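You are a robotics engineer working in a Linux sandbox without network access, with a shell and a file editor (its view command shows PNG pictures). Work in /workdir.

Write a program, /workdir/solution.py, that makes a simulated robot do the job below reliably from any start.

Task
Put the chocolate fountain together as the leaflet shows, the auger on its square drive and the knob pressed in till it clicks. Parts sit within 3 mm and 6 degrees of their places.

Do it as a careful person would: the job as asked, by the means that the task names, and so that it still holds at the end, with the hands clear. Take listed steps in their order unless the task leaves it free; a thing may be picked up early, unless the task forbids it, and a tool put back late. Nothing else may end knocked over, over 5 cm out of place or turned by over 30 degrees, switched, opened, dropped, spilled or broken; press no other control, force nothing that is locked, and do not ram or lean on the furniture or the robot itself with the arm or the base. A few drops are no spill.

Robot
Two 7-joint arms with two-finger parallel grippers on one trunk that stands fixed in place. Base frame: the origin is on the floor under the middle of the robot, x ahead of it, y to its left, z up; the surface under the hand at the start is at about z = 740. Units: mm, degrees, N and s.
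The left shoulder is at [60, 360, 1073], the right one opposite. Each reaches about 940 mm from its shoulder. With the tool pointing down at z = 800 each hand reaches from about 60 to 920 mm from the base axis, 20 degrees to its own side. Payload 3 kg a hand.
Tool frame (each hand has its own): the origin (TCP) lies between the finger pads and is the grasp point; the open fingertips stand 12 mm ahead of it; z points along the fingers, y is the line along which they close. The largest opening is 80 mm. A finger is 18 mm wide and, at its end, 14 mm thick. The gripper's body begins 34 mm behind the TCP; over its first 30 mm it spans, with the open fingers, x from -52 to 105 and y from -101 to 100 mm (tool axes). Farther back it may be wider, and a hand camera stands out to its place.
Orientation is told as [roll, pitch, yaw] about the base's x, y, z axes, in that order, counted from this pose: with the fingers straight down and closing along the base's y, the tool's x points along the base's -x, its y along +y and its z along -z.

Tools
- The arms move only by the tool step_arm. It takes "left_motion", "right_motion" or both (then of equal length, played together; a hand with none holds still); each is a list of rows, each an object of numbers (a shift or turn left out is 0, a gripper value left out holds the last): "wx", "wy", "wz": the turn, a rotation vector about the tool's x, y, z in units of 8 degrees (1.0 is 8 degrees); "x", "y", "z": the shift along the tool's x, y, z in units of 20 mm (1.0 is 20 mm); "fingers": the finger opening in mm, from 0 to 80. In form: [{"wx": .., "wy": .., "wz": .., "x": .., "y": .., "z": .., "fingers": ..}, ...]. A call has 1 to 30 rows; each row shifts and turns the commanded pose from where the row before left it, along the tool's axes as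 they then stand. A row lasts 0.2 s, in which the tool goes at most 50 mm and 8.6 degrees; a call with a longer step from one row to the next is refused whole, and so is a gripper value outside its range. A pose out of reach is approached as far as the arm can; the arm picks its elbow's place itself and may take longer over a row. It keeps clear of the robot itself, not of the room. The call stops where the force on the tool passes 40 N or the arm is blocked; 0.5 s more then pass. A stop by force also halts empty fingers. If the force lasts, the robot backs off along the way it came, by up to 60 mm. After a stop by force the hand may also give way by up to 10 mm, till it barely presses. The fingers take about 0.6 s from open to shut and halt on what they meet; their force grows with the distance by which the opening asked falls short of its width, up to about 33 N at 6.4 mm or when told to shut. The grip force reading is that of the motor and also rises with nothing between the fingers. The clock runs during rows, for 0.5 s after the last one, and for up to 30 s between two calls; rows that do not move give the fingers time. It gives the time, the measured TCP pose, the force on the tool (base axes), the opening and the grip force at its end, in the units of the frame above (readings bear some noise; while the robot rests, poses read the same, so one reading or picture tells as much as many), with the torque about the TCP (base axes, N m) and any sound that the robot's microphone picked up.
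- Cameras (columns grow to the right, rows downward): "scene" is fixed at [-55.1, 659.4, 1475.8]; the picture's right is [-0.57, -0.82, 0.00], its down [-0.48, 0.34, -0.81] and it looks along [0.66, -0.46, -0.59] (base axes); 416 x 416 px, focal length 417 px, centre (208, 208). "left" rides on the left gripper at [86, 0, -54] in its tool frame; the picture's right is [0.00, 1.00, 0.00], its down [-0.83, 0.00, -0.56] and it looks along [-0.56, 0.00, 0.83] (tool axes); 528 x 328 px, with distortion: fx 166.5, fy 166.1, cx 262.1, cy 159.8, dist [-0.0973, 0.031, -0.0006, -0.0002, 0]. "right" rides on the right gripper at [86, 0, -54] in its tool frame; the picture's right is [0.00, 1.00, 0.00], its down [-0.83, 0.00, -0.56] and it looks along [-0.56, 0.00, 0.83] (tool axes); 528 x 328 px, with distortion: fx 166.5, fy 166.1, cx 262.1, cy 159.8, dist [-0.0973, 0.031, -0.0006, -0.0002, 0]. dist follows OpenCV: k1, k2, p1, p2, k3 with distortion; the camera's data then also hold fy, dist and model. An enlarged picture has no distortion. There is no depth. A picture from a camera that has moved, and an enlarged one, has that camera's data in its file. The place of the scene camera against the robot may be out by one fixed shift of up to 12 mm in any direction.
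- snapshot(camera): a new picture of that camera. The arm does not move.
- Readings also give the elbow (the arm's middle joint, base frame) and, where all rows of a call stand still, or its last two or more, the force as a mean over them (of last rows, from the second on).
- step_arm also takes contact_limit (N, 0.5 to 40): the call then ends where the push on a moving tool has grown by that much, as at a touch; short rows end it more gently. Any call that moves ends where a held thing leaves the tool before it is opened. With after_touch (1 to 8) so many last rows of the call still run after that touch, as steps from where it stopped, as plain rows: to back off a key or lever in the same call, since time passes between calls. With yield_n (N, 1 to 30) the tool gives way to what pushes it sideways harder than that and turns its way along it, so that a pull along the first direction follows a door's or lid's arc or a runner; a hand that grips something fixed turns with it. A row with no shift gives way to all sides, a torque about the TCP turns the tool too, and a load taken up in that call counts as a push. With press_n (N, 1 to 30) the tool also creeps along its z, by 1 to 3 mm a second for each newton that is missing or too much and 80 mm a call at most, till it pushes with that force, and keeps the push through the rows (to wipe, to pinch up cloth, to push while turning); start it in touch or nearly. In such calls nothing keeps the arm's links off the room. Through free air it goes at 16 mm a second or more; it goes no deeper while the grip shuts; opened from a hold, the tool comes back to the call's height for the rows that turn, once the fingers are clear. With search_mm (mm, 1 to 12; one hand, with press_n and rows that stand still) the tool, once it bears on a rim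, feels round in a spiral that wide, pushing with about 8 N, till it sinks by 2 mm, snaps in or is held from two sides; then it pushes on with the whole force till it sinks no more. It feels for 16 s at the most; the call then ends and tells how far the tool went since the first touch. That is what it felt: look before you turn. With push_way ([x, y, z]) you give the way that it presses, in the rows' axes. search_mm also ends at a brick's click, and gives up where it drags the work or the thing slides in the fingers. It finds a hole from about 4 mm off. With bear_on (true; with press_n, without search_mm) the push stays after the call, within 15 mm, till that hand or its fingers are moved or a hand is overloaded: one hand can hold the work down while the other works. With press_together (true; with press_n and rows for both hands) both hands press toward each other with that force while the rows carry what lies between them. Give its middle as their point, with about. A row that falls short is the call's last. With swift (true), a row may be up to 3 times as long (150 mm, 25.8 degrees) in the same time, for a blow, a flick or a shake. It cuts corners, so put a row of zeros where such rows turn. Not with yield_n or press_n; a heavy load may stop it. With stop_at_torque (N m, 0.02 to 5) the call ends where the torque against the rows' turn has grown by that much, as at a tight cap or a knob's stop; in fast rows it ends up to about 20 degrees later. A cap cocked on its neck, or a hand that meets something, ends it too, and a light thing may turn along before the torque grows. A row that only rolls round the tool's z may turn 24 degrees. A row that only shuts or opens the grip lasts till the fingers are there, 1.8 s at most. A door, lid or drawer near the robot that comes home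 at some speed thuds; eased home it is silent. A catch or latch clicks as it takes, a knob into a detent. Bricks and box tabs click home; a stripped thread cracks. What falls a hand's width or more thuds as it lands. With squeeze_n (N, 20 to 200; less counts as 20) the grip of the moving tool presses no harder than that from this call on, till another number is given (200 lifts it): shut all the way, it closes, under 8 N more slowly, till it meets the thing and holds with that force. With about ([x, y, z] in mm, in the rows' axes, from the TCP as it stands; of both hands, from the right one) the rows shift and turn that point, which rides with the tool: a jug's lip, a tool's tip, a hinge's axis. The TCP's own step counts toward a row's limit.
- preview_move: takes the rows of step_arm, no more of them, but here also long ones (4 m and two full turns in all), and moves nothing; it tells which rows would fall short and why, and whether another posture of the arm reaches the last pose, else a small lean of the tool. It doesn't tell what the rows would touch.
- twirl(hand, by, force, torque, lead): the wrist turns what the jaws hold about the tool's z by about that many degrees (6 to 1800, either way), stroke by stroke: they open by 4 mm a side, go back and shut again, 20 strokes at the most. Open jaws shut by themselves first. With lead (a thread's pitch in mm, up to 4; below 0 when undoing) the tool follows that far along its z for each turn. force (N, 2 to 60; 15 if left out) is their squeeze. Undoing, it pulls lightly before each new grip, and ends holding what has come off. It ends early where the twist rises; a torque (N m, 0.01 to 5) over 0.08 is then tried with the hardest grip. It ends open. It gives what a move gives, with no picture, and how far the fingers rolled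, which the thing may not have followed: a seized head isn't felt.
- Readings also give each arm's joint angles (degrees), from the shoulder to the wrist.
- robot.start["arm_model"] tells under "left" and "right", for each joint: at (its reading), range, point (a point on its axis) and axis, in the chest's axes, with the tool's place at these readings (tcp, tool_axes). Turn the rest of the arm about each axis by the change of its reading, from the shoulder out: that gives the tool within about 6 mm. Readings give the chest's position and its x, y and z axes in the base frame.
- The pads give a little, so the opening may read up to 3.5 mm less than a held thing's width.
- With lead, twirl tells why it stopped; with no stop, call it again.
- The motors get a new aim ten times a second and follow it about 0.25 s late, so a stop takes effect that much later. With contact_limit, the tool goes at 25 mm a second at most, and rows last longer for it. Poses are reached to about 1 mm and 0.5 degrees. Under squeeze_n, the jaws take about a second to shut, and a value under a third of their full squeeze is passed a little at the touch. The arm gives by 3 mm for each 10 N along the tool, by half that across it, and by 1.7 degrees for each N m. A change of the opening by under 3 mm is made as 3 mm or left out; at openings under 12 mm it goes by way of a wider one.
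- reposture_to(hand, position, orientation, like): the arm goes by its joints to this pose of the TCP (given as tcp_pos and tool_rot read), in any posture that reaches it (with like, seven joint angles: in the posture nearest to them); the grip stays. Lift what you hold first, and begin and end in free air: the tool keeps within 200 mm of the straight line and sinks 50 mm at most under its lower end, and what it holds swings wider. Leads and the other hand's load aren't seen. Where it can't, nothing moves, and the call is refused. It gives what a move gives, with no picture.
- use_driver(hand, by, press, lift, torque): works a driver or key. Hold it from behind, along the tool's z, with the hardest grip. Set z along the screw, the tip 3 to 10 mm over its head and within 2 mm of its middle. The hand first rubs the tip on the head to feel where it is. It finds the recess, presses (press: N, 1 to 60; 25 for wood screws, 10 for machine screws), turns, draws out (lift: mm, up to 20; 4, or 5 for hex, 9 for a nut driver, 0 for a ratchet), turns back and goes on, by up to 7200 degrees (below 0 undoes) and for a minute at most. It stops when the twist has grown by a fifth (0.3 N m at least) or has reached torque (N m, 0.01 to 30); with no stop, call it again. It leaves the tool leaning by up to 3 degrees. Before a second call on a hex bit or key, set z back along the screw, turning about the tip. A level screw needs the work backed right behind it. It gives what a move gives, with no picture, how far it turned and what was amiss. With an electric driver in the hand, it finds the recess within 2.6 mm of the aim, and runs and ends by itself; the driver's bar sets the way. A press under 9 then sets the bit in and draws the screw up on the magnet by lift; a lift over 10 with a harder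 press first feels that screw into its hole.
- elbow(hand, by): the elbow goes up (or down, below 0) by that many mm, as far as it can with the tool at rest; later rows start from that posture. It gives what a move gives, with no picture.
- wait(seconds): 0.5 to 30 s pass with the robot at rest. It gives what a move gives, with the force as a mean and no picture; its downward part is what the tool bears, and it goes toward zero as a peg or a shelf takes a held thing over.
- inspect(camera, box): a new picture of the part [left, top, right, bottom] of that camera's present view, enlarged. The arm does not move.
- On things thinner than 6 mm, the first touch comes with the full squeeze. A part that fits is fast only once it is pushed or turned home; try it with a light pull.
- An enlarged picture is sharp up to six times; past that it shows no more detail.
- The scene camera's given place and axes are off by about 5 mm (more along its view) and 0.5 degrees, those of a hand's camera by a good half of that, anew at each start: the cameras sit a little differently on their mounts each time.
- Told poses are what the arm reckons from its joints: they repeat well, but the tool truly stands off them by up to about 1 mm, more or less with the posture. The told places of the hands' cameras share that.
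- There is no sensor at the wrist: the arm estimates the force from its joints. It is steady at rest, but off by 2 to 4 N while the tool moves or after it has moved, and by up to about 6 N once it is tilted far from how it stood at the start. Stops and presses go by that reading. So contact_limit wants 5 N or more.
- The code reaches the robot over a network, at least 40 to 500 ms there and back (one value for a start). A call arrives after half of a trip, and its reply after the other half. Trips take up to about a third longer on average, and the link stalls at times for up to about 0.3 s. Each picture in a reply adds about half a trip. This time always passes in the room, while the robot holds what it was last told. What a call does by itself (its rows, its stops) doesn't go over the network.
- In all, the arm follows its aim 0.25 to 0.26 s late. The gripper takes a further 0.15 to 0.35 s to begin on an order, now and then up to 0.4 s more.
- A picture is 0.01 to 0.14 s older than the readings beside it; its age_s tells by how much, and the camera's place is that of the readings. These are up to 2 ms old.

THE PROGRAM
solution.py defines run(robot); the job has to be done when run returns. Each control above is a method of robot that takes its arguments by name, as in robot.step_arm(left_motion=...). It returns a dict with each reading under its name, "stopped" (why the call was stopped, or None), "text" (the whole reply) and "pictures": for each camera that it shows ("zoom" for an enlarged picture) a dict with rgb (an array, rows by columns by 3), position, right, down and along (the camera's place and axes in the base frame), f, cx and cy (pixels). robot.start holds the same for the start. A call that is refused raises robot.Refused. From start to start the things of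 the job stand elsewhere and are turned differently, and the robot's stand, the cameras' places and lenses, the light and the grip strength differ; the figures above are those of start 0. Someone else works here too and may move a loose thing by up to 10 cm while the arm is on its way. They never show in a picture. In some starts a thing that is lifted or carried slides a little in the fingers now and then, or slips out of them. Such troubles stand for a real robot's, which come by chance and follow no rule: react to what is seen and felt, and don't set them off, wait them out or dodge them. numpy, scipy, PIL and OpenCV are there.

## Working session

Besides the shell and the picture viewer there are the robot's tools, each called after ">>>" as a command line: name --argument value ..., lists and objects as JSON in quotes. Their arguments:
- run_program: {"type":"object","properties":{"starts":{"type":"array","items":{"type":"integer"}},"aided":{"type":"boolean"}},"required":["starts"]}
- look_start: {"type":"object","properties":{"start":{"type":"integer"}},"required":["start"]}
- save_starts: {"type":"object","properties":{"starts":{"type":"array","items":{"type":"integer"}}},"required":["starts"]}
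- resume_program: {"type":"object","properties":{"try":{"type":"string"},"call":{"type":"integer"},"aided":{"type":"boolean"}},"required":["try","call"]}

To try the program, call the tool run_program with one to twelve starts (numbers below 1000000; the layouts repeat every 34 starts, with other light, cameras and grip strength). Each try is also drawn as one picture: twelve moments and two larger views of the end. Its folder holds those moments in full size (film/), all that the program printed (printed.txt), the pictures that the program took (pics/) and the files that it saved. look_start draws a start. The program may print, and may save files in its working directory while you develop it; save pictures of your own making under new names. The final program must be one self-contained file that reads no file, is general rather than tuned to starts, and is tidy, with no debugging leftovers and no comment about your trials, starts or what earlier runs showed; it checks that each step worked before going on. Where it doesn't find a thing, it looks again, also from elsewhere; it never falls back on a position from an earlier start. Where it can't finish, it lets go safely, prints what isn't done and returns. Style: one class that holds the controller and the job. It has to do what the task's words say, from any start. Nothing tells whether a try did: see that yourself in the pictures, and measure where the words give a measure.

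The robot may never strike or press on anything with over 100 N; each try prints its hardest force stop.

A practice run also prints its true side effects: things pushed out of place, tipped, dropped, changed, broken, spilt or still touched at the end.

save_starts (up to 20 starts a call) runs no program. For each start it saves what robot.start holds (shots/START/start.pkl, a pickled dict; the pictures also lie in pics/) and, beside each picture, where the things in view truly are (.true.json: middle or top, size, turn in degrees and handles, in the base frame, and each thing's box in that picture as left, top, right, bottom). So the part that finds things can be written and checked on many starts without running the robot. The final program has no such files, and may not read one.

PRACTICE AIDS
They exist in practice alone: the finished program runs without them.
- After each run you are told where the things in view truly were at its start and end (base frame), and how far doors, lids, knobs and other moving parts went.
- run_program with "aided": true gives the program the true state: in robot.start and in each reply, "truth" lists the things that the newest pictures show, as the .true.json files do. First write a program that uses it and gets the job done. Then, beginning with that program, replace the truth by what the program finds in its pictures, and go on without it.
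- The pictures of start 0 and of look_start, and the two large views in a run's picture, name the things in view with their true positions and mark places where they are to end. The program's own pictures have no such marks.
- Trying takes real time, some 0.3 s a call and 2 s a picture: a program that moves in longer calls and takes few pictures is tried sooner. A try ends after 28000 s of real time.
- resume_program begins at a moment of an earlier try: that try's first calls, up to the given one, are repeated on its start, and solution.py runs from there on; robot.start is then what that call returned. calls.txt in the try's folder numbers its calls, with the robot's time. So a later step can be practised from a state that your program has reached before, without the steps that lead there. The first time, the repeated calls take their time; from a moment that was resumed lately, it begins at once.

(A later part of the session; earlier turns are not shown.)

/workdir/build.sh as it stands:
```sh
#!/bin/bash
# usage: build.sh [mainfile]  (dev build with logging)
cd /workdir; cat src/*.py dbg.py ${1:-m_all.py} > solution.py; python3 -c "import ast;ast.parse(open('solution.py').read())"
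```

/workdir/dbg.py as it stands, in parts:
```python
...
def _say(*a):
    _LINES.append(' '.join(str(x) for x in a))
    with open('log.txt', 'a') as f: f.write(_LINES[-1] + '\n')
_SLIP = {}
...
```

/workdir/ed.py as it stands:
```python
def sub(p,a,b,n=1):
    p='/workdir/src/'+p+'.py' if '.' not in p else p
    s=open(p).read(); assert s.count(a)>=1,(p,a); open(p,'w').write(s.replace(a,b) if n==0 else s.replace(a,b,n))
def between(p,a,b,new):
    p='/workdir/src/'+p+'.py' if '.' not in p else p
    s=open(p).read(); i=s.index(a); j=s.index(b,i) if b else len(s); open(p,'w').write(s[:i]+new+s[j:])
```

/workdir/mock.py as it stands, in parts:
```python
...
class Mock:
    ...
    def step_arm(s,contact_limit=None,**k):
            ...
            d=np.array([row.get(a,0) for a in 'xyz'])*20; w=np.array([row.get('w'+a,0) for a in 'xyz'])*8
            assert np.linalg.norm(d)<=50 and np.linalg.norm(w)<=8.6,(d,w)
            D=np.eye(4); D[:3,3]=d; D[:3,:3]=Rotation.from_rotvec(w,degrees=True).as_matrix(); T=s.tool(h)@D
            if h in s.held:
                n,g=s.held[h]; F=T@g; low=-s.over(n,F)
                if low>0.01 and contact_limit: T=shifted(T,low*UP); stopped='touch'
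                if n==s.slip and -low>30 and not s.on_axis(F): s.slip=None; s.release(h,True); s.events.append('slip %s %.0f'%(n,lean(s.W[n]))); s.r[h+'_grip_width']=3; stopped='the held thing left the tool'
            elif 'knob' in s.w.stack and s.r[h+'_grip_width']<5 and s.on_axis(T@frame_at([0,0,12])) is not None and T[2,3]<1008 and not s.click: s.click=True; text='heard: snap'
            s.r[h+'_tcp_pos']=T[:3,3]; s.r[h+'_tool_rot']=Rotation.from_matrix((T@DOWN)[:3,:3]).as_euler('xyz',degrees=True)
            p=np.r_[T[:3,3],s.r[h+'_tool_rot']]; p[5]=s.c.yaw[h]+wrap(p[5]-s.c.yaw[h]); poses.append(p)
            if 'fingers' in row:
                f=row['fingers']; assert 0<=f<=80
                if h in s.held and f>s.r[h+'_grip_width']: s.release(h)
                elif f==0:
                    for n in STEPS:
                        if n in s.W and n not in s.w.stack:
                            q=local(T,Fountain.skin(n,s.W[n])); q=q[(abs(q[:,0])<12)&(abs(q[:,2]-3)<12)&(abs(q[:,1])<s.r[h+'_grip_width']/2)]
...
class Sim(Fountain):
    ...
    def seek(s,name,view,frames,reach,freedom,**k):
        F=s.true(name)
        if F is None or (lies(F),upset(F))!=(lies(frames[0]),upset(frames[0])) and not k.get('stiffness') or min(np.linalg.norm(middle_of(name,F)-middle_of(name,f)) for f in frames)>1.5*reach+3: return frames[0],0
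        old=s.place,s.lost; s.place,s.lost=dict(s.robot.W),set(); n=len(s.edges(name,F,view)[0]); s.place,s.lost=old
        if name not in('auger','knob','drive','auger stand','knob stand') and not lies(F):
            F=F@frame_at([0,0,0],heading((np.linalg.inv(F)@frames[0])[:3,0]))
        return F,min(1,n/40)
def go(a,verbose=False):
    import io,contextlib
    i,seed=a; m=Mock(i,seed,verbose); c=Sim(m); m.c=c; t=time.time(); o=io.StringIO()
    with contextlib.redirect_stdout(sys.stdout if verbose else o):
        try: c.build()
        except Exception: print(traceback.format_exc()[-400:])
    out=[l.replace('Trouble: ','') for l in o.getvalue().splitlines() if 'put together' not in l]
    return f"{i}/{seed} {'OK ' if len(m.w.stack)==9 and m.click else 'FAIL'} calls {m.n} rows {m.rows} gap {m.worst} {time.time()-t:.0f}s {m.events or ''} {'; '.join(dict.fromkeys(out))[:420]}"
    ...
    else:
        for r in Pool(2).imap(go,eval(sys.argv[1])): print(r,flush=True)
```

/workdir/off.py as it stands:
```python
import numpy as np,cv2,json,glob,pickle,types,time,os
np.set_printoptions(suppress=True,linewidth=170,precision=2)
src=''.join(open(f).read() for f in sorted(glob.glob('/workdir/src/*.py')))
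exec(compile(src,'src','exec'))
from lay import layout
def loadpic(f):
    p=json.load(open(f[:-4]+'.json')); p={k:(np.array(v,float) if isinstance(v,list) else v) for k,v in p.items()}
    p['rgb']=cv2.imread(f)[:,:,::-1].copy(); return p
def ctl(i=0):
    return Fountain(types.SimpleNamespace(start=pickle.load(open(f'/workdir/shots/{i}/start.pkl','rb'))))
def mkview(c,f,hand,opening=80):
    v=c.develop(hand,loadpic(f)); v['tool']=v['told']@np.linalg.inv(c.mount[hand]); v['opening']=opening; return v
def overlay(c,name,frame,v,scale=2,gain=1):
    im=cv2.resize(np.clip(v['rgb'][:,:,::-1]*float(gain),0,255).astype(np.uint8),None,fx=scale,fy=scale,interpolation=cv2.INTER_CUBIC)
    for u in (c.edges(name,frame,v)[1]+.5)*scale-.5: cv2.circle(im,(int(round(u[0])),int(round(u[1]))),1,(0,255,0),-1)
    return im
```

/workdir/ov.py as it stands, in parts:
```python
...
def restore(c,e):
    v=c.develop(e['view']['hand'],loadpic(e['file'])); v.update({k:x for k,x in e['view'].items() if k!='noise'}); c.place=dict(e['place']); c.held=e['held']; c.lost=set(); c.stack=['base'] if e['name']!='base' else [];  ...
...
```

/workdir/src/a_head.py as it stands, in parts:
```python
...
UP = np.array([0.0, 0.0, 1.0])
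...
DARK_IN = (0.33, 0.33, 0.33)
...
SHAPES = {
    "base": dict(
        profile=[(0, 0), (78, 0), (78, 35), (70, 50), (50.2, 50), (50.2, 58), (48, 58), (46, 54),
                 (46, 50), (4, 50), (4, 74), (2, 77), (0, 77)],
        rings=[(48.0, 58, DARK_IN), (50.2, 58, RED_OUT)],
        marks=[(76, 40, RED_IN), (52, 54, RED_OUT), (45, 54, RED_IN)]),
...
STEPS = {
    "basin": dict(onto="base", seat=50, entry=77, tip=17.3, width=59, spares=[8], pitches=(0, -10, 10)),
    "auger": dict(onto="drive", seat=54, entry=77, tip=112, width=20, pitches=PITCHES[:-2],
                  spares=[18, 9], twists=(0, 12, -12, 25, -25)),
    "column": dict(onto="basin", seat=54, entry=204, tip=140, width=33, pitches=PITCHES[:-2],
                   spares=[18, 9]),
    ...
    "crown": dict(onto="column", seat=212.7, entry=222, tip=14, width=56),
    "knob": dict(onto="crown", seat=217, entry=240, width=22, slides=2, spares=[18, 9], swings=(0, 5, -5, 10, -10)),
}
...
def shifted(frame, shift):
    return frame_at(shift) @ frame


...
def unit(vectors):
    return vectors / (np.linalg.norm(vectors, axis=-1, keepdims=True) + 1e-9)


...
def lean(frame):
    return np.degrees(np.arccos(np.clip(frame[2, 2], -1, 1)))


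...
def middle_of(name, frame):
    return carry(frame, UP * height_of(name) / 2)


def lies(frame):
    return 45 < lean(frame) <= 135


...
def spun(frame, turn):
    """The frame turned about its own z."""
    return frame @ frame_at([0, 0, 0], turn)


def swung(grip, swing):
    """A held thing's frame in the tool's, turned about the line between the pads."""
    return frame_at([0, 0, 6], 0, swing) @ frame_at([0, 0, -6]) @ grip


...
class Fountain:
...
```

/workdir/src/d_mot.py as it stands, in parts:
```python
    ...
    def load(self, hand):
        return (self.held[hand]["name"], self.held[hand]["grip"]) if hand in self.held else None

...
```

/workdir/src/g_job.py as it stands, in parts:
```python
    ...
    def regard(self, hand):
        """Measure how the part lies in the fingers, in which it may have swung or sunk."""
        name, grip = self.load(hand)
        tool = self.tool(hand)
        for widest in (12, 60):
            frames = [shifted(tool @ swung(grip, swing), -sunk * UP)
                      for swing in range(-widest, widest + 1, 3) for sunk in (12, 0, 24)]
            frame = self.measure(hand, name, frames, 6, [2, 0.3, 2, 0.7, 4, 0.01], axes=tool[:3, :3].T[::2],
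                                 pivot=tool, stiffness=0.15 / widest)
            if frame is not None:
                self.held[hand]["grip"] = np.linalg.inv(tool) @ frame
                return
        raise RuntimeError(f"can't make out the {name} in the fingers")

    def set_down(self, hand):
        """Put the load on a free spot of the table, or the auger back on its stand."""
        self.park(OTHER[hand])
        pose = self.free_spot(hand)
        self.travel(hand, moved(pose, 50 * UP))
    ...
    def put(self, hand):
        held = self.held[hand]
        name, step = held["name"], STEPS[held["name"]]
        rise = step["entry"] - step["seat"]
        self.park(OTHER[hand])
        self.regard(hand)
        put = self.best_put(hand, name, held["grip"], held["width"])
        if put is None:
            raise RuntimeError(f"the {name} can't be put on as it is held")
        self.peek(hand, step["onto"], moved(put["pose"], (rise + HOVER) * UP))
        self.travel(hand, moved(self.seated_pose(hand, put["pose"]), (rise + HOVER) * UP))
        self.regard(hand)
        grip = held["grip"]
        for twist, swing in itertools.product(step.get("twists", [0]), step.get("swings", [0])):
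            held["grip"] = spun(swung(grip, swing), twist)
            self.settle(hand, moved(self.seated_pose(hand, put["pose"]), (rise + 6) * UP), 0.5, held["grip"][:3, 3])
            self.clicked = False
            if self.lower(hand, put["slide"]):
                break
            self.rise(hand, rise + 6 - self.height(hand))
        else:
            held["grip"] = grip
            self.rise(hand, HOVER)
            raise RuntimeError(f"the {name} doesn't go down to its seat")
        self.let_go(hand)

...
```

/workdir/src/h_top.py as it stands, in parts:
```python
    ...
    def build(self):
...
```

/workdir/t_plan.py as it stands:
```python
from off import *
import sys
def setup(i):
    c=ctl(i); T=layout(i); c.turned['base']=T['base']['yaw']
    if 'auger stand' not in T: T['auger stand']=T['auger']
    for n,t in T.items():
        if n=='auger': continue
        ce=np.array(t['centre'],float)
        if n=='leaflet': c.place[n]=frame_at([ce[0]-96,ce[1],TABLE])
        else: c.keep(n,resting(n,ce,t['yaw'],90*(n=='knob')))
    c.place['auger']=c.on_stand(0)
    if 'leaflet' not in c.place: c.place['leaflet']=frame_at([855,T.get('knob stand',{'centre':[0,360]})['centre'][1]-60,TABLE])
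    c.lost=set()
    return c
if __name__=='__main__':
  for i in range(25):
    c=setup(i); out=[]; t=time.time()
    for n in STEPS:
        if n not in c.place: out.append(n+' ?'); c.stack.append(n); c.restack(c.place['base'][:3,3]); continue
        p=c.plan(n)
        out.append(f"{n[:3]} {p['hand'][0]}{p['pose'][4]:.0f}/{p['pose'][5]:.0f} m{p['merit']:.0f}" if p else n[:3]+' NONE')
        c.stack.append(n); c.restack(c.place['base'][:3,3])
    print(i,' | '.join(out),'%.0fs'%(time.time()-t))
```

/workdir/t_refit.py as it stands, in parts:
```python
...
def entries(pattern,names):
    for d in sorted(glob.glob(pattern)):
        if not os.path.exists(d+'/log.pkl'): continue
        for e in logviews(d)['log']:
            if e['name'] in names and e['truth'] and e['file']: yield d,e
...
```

```bash
cd /workdir && export OMP_NUM_THREADS=1 && cat ov.py && cat > t_kh.py <<'EOF'
from t_refit import *
c=ctl(0)
E=[(d,e) for pat in ('runs/02[2-9]*','runs/04*','runs/05*') for d,e in entries(pat,['knob']) if any(h['name']=='knob' for h in e['held'].values()) and e['truth'].get('tilt',90)<30]
if __name__=='__main__':
    print(len(E)); ims=[]
    for d,e in E:
        err=middle_of('knob',e['F'])-e['truth']['centre']
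        if np.linalg.norm(err[:2])>2.5 or lean(e['F'])>5:
            v=restore(c,e); print(d,e['n'],err,round(e['q'],2),round(lean(e['F']),1),v['rgb'].shape, middle_of('knob',e['frames'][len(e['frames'])//2])-e['truth']['centre'])
            im=overlay(c,'knob',e['F'],v,1,1.5); ims.append(cv2.resize(im,(420,int(420*im.shape[0]/im.shape[1]))))
    h=max(i.shape[0] for i in ims); ims=[np.pad(i,((0,h-i.shape[0]),(0,0),(0,0))) for i in ims]
    while len(ims)%3: ims.append(0*ims[0])
    cv2.imwrite('/tmp/kh.png',np.vstack([np.hstack(ims[k:k+3]) for k in range(0,len(ims),3)]))
EOF
python3 t_kh.py
```

```text
# usage: ov.py rundir cols scale n1 n2 ... (call numbers) | name=xxx
from off import *
import sys
def logviews(d):
    L=pickle.load(open(d+'/log.pkl','rb')); files=sorted(glob.glob(d+'/pics/*.json'))
    J=[(f,json.load(open(f))) for f in files if 'true' not in f]
    for e in L['log']:
        v=e['view']
        e['file']=next((f[:-5]+'.png' for f,j in J if abs(j['f']-v['f'])<1e-6 and np.allclose(j['position'],v['position']) and np.allclose(j['along'],v['along']) and abs(j['cx']-v['cx'])<1e-6),None)
    return L
def restore(c,e):
    v=c.develop(e['view']['hand'],loadpic(e['file'])); v.update({k:x for k,x in e['view'].items() if k!='noise'}); c.place=dict(e['place']); c.held=e['held']; c.lost=set(); c.stack=['base'] if e['name']!='base' else []; return v
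if __name__=='__main__':
    d=sys.argv[1]; cols=int(sys.argv[2]); sc=float(sys.argv[3]); sel=sys.argv[4:]
    c=ctl(0); ims=[]
    for e in logviews(d)['log']:
        if str(e['n']) in sel or e['name'] in sel:
            v=restore(c,e); o=overlay(c,e['name'],e['F'],v,sc,max(1,90/v['rgb'].mean()))[::-1,::-1].copy()
            cv2.putText(o,f"#{e['n']} {e['name']} q{e['q']:.2f}",(3,14),0,.5,(0,255,255)); ims.append(cv2.resize(o,(int(528*sc),int(328*sc))))
    while len(ims)%cols: ims.append(ims[0]*0)
    cv2.imwrite('/tmp/m.png',np.vstack([np.hstack(ims[i:i+cols]) for i in range(0,len(ims),cols)]))
71
runs/025_start74 245 [ 0.16  0.94 -0.76] 0.71 10.1 (328, 528, 3) [-0.44  0.32  0.93]
runs/027_start82 292 [-0.3  -3.67 -1.48] 0.78 1.7 (328, 528, 3) [0.13 0.49 1.36]
runs/028_start103 267 [-0.38 -3.17 -0.88] 0.81 2.0 (328, 528, 3) [-0.04  0.63  0.62]
runs/029_start117 242 [-0.27 -4.6  -0.22] 0.72 0.2 (328, 528, 3) [-0.2  -1.17  1.36]
runs/041_start140 295 [-1.08 -3.08  0.2 ] 0.78 2.3 (328, 528, 3) [-1.66 -1.36  1.36]
runs/044_start146 328 [ 0.56 -2.86  0.31] 0.79 3.9 (328, 528, 3) [0.85 0.62 2.87]
runs/052_start32 347 [ 0.2  -4.41 -0.87] 0.66 5.5 (328, 528, 3) [-0.26 -1.19  2.48]
```

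View /tmp/kh.png

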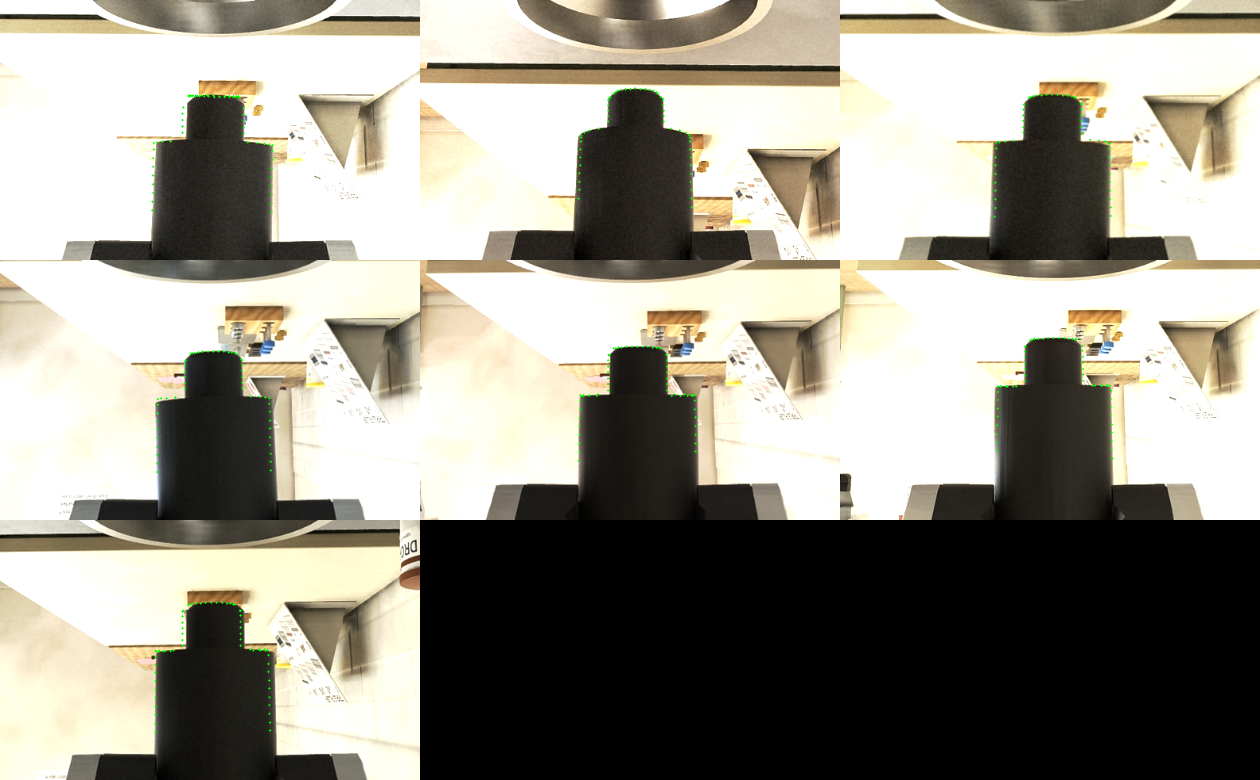

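```bash
cd /workdir && export OMP_NUM_THREADS=1 && cat > t_kh2.py <<'EOF'
from t_refit import *
from multiprocessing import Pool
c=ctl(0)
E=[(d,e) for pat in ('runs/02[2-9]*','runs/04*','runs/05*') for d,e in entries(pat,['knob']) if any(h['name']=='knob' for h in e['held'].values())]
base=dict(SHAPES['knob'])
def test(a):
    label,fr,ch=a
    SHAPES['knob']=dict(base,**ch); R={0:[],1:[]}; t=time.time()
    for d,e in E:
        v=restore(c,e); F,q=c.seek('knob',v,e['frames'],e['reach'],fr,**e['k'])
        err=middle_of('knob',F)-e['truth']['centre']; up=e['truth']['tilt']<30
        if np.linalg.norm(err)<12: R[int(up)].append((np.linalg.norm(err[:2]),abs(err[2]),abs(min(lean(F),180-lean(F))-e['truth']['tilt']),q))
    s=label+str(fr)
    for k in R:
        r=np.array(R[k]); s+=f"\n  {k} n{len(r)} mean {r.mean(0)} top xy {np.sort(r[:,0])[-5:]} top lean {np.sort(r[:,2])[-3:]} minq {r[:,3].min():.2f}"
    return s+f' {time.time()-t:.0f}s'
V=[('old',[2,.3,2,.7,4,.01],{}),('',[2,1,2,.7,4,.01],{}),('',[2,1,2,2,4,.01],{}),('dark',[2,1,2,2,4,.01],dict(silhouette=DARK_IN)),('',[1,1,1,2,3,.01],{}),('',[2,1,2,2,4,1],{})]
if __name__=='__main__':
    for s in Pool(2).imap(test,V): print(s,flush=True)
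EOF
python3 t_kh2.py
```

```text
old[2, 0.3, 2, 0.7, 4, 0.01]
  0 n76 mean [1.02 0.48 0.8  0.85] top xy [1.79 1.81 1.82 1.86 2.76] top lean [2.03 2.07 2.13] minq 0.64
  1 n71 mean [1.11 0.35 0.84 0.88] top xy [3.19 3.27 3.68 4.41 4.61] top lean [2.92 4.46 9.11] minq 0.66 69s
[2, 1, 2, 0.7, 4, 0.01]
  0 n76 mean [1.05 0.42 0.82 0.86] top xy [1.83 1.83 1.83 1.96 2.81] top lean [1.85 1.98 2.44] minq 0.72
  1 n71 mean [1.04 0.36 0.87 0.88] top xy [2.   2.03 2.75 4.18 4.6 ] top lean [2.82 3.36 8.41] minq 0.71 68s
[2, 1, 2, 2, 4, 0.01]
  0 n76 mean [1.04 0.46 0.82 0.89] top xy [1.81 1.81 1.82 1.98 2.81] top lean [2.34 2.44 2.73] minq 0.77
  1 n71 mean [1.02 0.35 0.82 0.89] top xy [1.89 2.87 3.02 3.8  4.19] top lean [2.5  4.01 8.55] minq 0.74 67s
dark[2, 1, 2, 2, 4, 0.01]
  0 n76 mean [1.02 0.57 0.72 0.88] top xy [1.8  1.81 1.81 1.97 2.55] top lean [2.06 2.16 2.75] minq 0.77
  1 n71 mean [1.04 0.34 0.61 0.88] top xy [2.36 2.38 2.83 3.02 4.18] top lean [2.17 2.36 2.55] minq 0.74 68s
[1, 1, 1, 2, 3, 0.01]
  0 n76 mean [1.04 0.46 0.74 0.88] top xy [1.81 1.81 1.84 1.94 2.79] top lean [2.08 2.95 3.45] minq 0.77
  1 n71 mean [1.06 0.38 0.74 0.87] top xy [3.22 3.25 4.13 4.34 4.41] top lean [2.91 4.31 5.1 ] minq 0.57 58s
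[2, 1, 2, 2, 4, 1]
  0 n76 mean [1.04 0.48 0.78 0.89] top xy [1.81 1.81 1.85 1.97 2.52] top lean [2.23 2.31 2.42] minq 0.78
  1 n71 mean [1.02 0.36 0.64 0.89] top xy [1.92 2.62 2.84 3.08 3.9 ] top lean [2.21 2.53 3.34] minq 0.64 59s
```

```bash
cd /workdir && export OMP_NUM_THREADS=1 && cat > t_kh3.py <<'EOF'
from t_kh import *
R=[]
for d,e in E:
    P=e['frames'][len(e['frames'])//2]; t=np.array(e['truth']['centre'],float); ray=unit((t-e['view']['frame'][:3,3])*[1,1,0])
    R.append([(middle_of('knob',P)-t)@ray,(middle_of('knob',e['F'])-t)@ray,(middle_of('knob',P)-t)[2],lean(P),lean(e['F']),e['truth']['tilt']])
R=np.array(R); print(R.mean(0),R.std(0))
for k in range(6): print(np.sort(R[:,k]).round(1)[[0,1,2,3,-6,-5,-4,-3,-2,-1]])
EOF
python3 t_kh3.py; cat slips.py | head -30
```

```text
[0.19 0.5  0.76 0.22 1.16 1.17] [0.81 1.24 0.86 0.12 1.38 0.67]
[-1.5 -1.3 -1.3 -1.3  1.2  1.4  1.4  1.5  1.7  3. ]
[-1.8 -1.2 -1.2 -1.   2.9  3.1  3.2  3.7  4.4  4.6]
[-1.3 -1.  -0.9 -0.8  2.   2.2  2.2  2.5  2.9  3.6]
[0.  0.  0.  0.1 0.4 0.4 0.4 0.5 0.5 0.5]
[ 0.1  0.1  0.2  0.2  2.3  2.5  2.6  3.9  5.5 10.1]
[0. 0. 0. 0. 2. 3. 3. 3. 3. 3.]
import glob,re,sys,numpy as np
for d in sorted(sum([glob.glob('runs/'+p+'*/log.txt') for p in sys.argv[1].split(',')],[])):
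    L=open(d).read().split('\n'); out=[]; held=None
    for l in L:
        m=re.match(r'PLAN (.*?) (left|right)',l)
        if m: name=m[1]; held=None; P=None
        m=re.match(r'   #(\d+) t(\d+) (\w) n(\d+) \[(.*?)\] \[(.*?)\] F.* w ([\d.]+)',l)
        if m:
            p=np.array(m[5].split(),float); t=int(m[2])
            if held is not None and m[3]==held['h']: held['d']+=np.linalg.norm(p-held['p']); held['p']=p; held['t1']=t
            last=(p,t,m[3],float(m[7]))
            if held is None and 'name' in dir() and P is not None and m[4]=='3' and float(m[7])<P-5: held=dict(p=p,p0=p,d=0,t0=t,t1=t,h=m[3])
            P=float(m[7])
        m=re.match(r'  #\d+ seek (.*?) [lr] q.* d \[(.*?)\] truth',l)
        if m and held and m[1]==name:
            dd=np.array(m[2].split(),float)
            if np.linalg.norm(dd)>3: out.append(f"slid {name[:3]} {dd} at {held['d']:.0f}mm")
        if l.startswith('!!') and 'slipped' in l and held: out.append(f"OUT {name[:3]} {held['d']:.0f}mm {held['t1']-held['t0']}s h{held['p'][2]-held['p0'][2]:.0f}"); held=None
        if l.startswith(('LOW','>> check')): held=None
    if out: print(d[5:-8],'; '.join(out))
```

```bash
cd /workdir && python3 slips.py 02,04,05 | tr ';' '\n' | grep slid | cut -c1-100 | head -50; grep -h -E 'seek (knob|crown|small|middle|large|column|auger|basin).*tilt (([4-9])|([1-7][0-9])) ' runs/04*/log.txt runs/02[2-9]*/log.txt | cut -c1-150 | head -30
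```

```text
020_start34 slid kno [0.  3.8 0. ] at 374mm
020_start35 slid kno [ 14.6 -22.8  -0. ] at 287mm
 slid kno [ 14.7 -18.8  -0. ] at 293mm
020_start36 slid cro [ 9.6 -5.  -0.1] at 65mm
 slid kno [24.  21.2 -0. ] at 379mm
 slid kno [23.9 18.9 -0. ] at 383mm
020_start37 slid kno [27.2 -1.9  0. ] at 860mm
 slid kno [ 35.7 -10.4   0. ] at 860mm
 slid mid [-0.2  0.4 -4.6] at 625mm
 slid kno [ 17.  -20.9  -0. ] at 303mm
 slid kno [  9.6 -17.1  -0. ] at 312mm
 slid kno [ 30.7 -14.9  -0. ] at 1342mm
 slid kno [ 7.8 16.9  0. ] at 1558mm
 slid kno [ 0.6  6.  -0. ] at 360mm
020_start46 slid col [-28.    0.    2.6] at 39mm
 slid col [-3.9  8.7  0.7] at 564mm
 slid col [ 9.6  2.6 -0.1] at 706mm
 slid col [-8.6 -0.2  0.3] at 1507mm
 slid kno [12.8 18.5 -0. ] at 1215mm
 slid kno [19.2 33.2 -0. ] at 384mm
 slid kno [-0.1 -4.3 -0.9] at 523mm
021_start17 slid kno [-18.8  24.9   0. ] at 1699mm
 slid kno [-24.9  30.    0. ] at 1699mm
 slid kno [-12.1 -35.6  -0. ] at 948mm
021_start45 slid sma [ 0.1  0.2 -4.4] at 463mm
 slid kno [ 11.5 -35.5  -0. ] at 491mm
 slid kno [  6.2 -38.8   0. ] at 498mm
 slid aug [118.6 -88.9   2.5] at 1210mm
 slid col [-48.4 159.4  -0.7] at 922mm
 slid kno [  3.6 -37.6  -0. ] at 487mm
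 slid kno [ 37.  -11.3  -0. ] at 931mm
 slid kno [-25.8 -31.5  -0. ] at 316mm
 slid kno [-22.5 -31.7  -0. ] at 320mm
 slid kno [-0.1  0.5 -7.1] at 40mm
 slid aug [  58.1 -137.6   -0.4] at 934mm
 slid kno [-38.9  -1.2  -0. ] at 389mm
 slid kno [-38.1  -8.3  -0. ] at 396mm
 slid kno [-36.4 -11.5  -0. ] at 316mm
 slid kno [ -7.6 -33.5  -0. ] at 283mm
025_start70 slid kno [-31.8 -22.    0. ] at 308mm
 slid kno [-27.2 -28.1   0. ] at 316mm
025_start71 slid kno [ 37.3 -14.6  -0. ] at 744mm
 slid kno [ 34.  -18.9  -0. ] at 744mm
 slid kno [ 18.  -33.4  -0. ] at 229mm
 slid kno [ 12.5 -36.9  -0. ] at 236mm
025_start73 slid col [  2.3  -2.5 -17.6] at 39mm
 slid col [ 29.  -17.9 -14.6] at 39mm
 slid col [10.  -6.8 -5.2] at 39mm
 slid col [ 28.6 -17.8 -14.7] at 39mm
 slid col [10.  -6.9 -5.5] at 39mm
  #234 seek crown r q0.57 [611.5  79.2 997.9] lean 9.0 yaw 13.5 d [0.1 3.8 8.5] truth d[0.3 3.1 0.2] yaw 67.0 tilt 10 0.6s
  #172 seek large tier l q0.07 [676.6 -72.9 831.5] lean 1.6 yaw 45.2 d [ 4.9 -3.3 -2.3] truth d[  5.2  -2.2 -32.5] yaw -145.0 tilt 11 0.3s
  #173 seek large tier l q0.76 [667.8 -71.4 864.5] lean 10.7 yaw 45.9 d [-3.8 -1.8  0.7] truth d[-0.5  0.7  0.3] yaw -145.0 tilt 11 0.5s
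  #175 seek large tier l q0.22 [674.6 -71.8 835.8] lean 0.6 yaw 45.2 d [ 2.9 -2.1  2. ] truth d[  3.7  -0.9 -28.2] yaw -145.0 tilt 11 0.3s
  #176 seek large tier l q0.75 [668.1 -71.3 864. ] lean 10.3 yaw 45.8 d [-3.6 -1.6  0.2] truth d[-0.3  0.8 -0.3] yaw -145.0 tilt 11 0.5s
  #178 seek large tier l q0.27 [674.1 -71.1 837.1] lean 1.7 yaw 45.2 d [ 2.5 -1.5  3.3] truth d[  2.9  -0.5 -26.9] yaw -145.0 tilt 11 0.2s
  #179 seek large tier l q0.75 [667.7 -71.3 864. ] lean 10.3 yaw 45.8 d [-4.  -1.6  0.2] truth d[-0.6  0.7 -0.2] yaw -145.0 tilt 11 0.5s
  #181 seek large tier l q0.21 [674.6 -71.5 833.7] lean 0.5 yaw 45.2 d [ 3.  -1.9 -0.1] truth d[  3.6  -0.7 -30.3] yaw -145.0 tilt 11 0.2s
  #182 seek large tier l q0.77 [667.6 -71.2 864.1] lean 10.3 yaw 45.8 d [-4.  -1.6  0.3] truth d[-0.7  0.8 -0.1] yaw -145.0 tilt 11 0.4s
  #184 seek large tier l q0.29 [675.  -70.  837.9] lean 1.5 yaw 45.1 d [ 3.3 -0.4  4.1] truth d[  3.8   0.6 -26.1] yaw -145.0 tilt 11 0.2s
  #185 seek large tier l q0.73 [667.6 -71.3 864.1] lean 10.4 yaw 45.9 d [-4.  -1.7  0.3] truth d[-0.7  0.8 -0.2] yaw -145.0 tilt 11 0.4s
  #187 seek large tier l q0.30 [675.2 -70.  837.7] lean 1.6 yaw 45.2 d [ 3.5 -0.3  3.8] truth d[  3.8   0.8 -26.4] yaw -145.0 tilt 11 0.2s
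  #188 seek large tier l q0.73 [667.6 -71.3 864. ] lean 10.5 yaw 45.8 d [-4.  -1.6  0.2] truth d[-0.6  0.7 -0.3] yaw -145.0 tilt 11 0.4s
  #190 seek large tier l q0.27 [674.2 -71.3 835.7] lean 1.2 yaw 45.2 d [ 2.6 -1.6  1.9] truth d[  3.4  -0.5 -28.3] yaw -145.0 tilt 11 0.3s
  #191 seek large tier l q0.74 [667.4 -71.4 864.7] lean 10.9 yaw 45.9 d [-4.3 -1.7  0.9] truth d[-0.9  0.8  0.4] yaw -145.0 tilt 11 0.5s
  #193 seek large tier l q0.27 [674.1 -71.7 835.9] lean 0.5 yaw 45.2 d [ 2.5 -2.   2.1] truth d[  3.1  -0.8 -28.1] yaw -145.0 tilt 11 0.2s
  #194 seek large tier l q0.74 [667.5 -71.5 863.8] lean 11.0 yaw 45.9 d [-4.1 -1.8  0. ] truth d[-0.7  0.7 -0.5] yaw -145.0 tilt 11 0.4s
  #196 seek large tier l q0.28 [675.  -70.  837.8] lean 1.8 yaw 45.2 d [ 3.3 -0.4  4. ] truth d[  3.7   0.6 -26.2] yaw -145.0 tilt 11 0.2s
  #197 seek large tier l q0.73 [667.3 -71.5 864.7] lean 10.9 yaw 45.9 d [-4.3 -1.8  0.9] truth d[-0.9  0.7  0.4] yaw -145.0 tilt 11 0.4s
  #199 seek large tier l q0.21 [674.4 -71.2 835.5] lean 1.3 yaw 45.2 d [ 2.7 -1.6  1.7] truth d[  3.3  -0.6 -28.5] yaw -145.0 tilt 11 0.2s
  #200 seek large tier l q0.76 [667.4 -71.4 864.6] lean 10.7 yaw 45.9 d [-4.2 -1.8  0.8] truth d[-0.9  0.8  0.4] yaw -145.0 tilt 11 0.4s
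  #1 seek large tier l q0.10 [678.  -74.1 829.2] lean 0.5 yaw 45.2 d [ 6.3 -4.5 -4.6] truth d[  7.1  -3.1 -34.8] yaw -145.0 tilt 11 0.3s
  #2 seek large tier l q0.75 [668.  -71.4 864.2] lean 10.4 yaw 45.9 d [-3.6 -1.7  0.4] truth d[-0.3  0.7 -0. ] yaw -145.0 tilt 11 0.5s
  #190 seek large tier l q0.22 [664.1  86.  837.9] lean 1.0 yaw 14.8 d [2.6 0.7 3.3] truth d[  1.1   1.3 -25.1] yaw -81.0 tilt 10 0.2s
  #191 seek large tier l q0.88 [665.4  82.4 863.9] lean 11.3 yaw 14.8 d [ 3.9 -2.9 -0.8] truth d[ 0.1 -0.5  0.5] yaw -81.0 tilt 10 0.5s
  #81 seek basin r q0.27 [598.4 -48.6 793.4] lean 3.4 yaw -15.4 d [-5.5 -1.1  2.4] truth d[  60.2 -124.    43.4] yaw 15.0 tilt 14 0.2s
  #83 seek basin r q0.27 [602.9 -44.7 789.3] lean 0.0 yaw -15.4 d [-1.   2.8 -1.7] truth d[  63.9 -120.7   39.3] yaw 15.0 tilt 14 0.2s
  #84 seek basin r q0.26 [603.  -46.  791.3] lean 0.4 yaw -15.4 d [-0.9  1.4  0.2] truth d[  63.9 -122.1   41.3] yaw 15.0 tilt 14 0.2s
  #86 seek basin r q0.27 [595.5 -43.6 793.7] lean 0.0 yaw -15.4 d [-8.4  3.9  2.7] truth d[  56.5 -119.6   43.7] yaw 15.0 tilt 14 0.2s
  #87 seek basin r q0.30 [598.2 -43.6 791.4] lean 3.4 yaw -15.4 d [-5.7  3.9  0.4] truth d[  59.9 -119.    41.4] yaw 15.0 tilt 14 0.2s
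```

```bash
cd /workdir && python3 - <<'EOF'
from ed import *
sub('g_job','''        """Measure how the part lies in the fingers, in which it may have swung or sunk."""
        name, grip = self.load(hand)
        tool = self.tool(hand)
''','''        """Measure how the part lies in the fingers, in which it may have swung or sunk.

        The upright knob is seen side-on, which shows well how far it has sunk but not how far off it is.
        """
        name, grip = self.load(hand)
        tool = self.tool(hand)
''')
sub('g_job','''            if frame is not None:
                self.held[hand]["grip"] = np.linalg.inv(tool) @ frame
                return
        raise RuntimeError(f"can't make out the {name} in the fingers")
''','''            if frame is not None:
                break
        else:
            raise RuntimeError(f"can't make out the {name} in the fingers")
        before = tool @ grip
        if name == "knob" and max(lean(before), lean(frame)) < 8 and np.linalg.norm((frame - before)[:2, 3]) < 8:
            frame = shifted(before, (frame - before)[2, 3] * UP)
        self.held[hand]["grip"] = np.linalg.inv(tool) @ frame
''')
sub('g_job','''        for twist, swing in itertools.product(step.get("twists", [0]), step.get("swings", [0])):
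            held["grip"] = spun(swung(grip, swing), twist)
''','''        for twist, nudge in itertools.product(step.get("twists", [0]), step.get("nudges", [0])):
            held["grip"] = spun(shifted(grip, nudge * np.cross(grip[:3, 2], [0, 1, 0])), twist)
''')
sub('a_head','swings=(0, 5, -5, 10, -10))','nudges=(0, 3, -3, 6, -6))')
EOF
grep -n "swung\|swings\|nudges" src/*.py; grep -n -B3 "^STEPS" src/a_head.py; ./build.sh; awk 'length>120' src/*.py; cat mkres.py; cat m_rest.py
```

```text
src/a_head.py:159:    "knob": dict(onto="crown", seat=217, entry=240, width=22, slides=2, spares=[18, 9], nudges=(0, 3, -3, 6, -6)),
src/a_head.py:268:def swung(grip, swing):
src/g_job.py:58:        """Measure how the part lies in the fingers, in which it may have swung or sunk.
src/g_job.py:65:            frames = [shifted(tool @ swung(grip, swing), -sunk * UP)
src/g_job.py:216:        for twist, nudge in itertools.product(step.get("twists", [0]), step.get("nudges", [0])):
146-
147-# The leaflet's steps. onto: what the part is aimed at. seat: its foot's height over the table when
148-# home. entry: that height where it first meets the fountain. tip: how low the fingertips take it.
149:STEPS = {
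# mkres.py rundir mainfile : build with the state that this run ended in
import sys,pickle,numpy as np,subprocess,glob
S=pickle.load(open(sys.argv[1]+'/log.pkl','rb'))['state']
P=pickle.load(open('/workdir/shots/%s/start.pkl'%sys.argv[1].split('start')[-1],'rb'))
def pl(x):
    if isinstance(x,dict): return {k:pl(v) for k,v in x.items()}
    if isinstance(x,np.ndarray): return x.tolist()
    if isinstance(x,(list,set,tuple)): return [pl(v) for v in x]
    if isinstance(x,np.generic): return x.item()
    return x
for p in P['pictures'].values(): p['rgb']=None
P={k:v for k,v in P.items() if k not in('text','truth')}
open('/tmp/m_res.py','w').write('STATE=%r\nSTART=%r\n'%(pl(S),pl(P))+'''
_init=Fountain.__init__
def _init2(self,robot):
    now=robot.start
    for p in START['pictures'].values(): p['rgb']=np.zeros((328,528,3),np.uint8)
    robot.start=START; _init(self,robot); self.reading=now
    for h in SIDE: self.yaw[h]=self.pose_for(h,self.tool(h))[5]
Fountain.__init__=_init2
'''+open(sys.argv[2]).read())
subprocess.run(['/workdir/build.sh','/tmp/m_res.py'])
def _main(c):
    for k, v in STATE.items():
        if k in ('trim', 'place'): v = {a: np.array(b) for a, b in v.items()}
        if k in ('calibrated', 'lost'): v = set(v)
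        setattr(c, k, v)
    for n in ORDER[len(c.stack) - 1:]:
        if not c.attempt(c.fit, n, times=4): break
    for h in (c.active(), OTHER[c.active()]): c.attempt(c.withdraw, h, times=2)
```

```bash
cd /workdir && export OMP_NUM_THREADS=1 && python3 - <<'EOF'
from ed import *
sub('a_head','''# home. entry: that height where it first meets the fountain. tip: how low the fingertips take it.
''','''# home. entry: that height where it first meets the fountain. tip: how low the fingertips take it.
# spares: how much wider than it they may open. slides: how far over its seat it may be let go.
# twists, nudges: the turns and shifts to try in turn where it catches.
''')
s=open('mock.py').read()
s=s.replace("            s.r[h+'_tcp_pos']=T[:3,3];","""            if contact_limit==12:
                n=min((n for n in STEPS if n in s.W and n not in s.w.stack),key=lambda n:np.linalg.norm(middle_of(n,s.W[n])-T[:3,3]))
                s.W[n]=shifted(s.W[n],(T-s.tool(h))[:3,3]*[1,1,0]*(0.5 if lies(s.W[n]) else 0.85))
                if 'drag '+n not in s.events: s.events.append('drag '+n)
            s.r[h+'_tcp_pos']=T[:3,3];""")
open('mock.py','w').write(s)
EOF
cat > m_inj.py <<'EOF'
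_rg = Fountain.regard
def _rg2(self, hand):
    _rg(self, hand)
    name, grip = self.load(hand)
    if name == 'knob' and lean(self.tool(hand) @ grip) < 8 and not _SLIP.get('inj'):
        e = _SLIP['inj'] = (4.5, -4.5)[int(self.robot.start['left_tcp_pos'][0] * 10) % 2]
        self.held[hand]['grip'] = shifted(grip, e * np.cross(grip[:3, 2], [0, 1, 0])); _say('INJ', e); print('INJ', e)
Fountain.regard = _rg2
def _main(c):
    c.build()
EOF
./build.sh m_inj.py; sed -i 's/Pool(2).imap(go/Pool(int(os.environ.get("NP",2))).imap(go/' mock.py; NP=1 nohup python3 mock.py '[(32,None)]+[(i,None) for i in range(34,70)]' > /tmp/mock1.txt 2>&1 &
```

```text
(no output)
```

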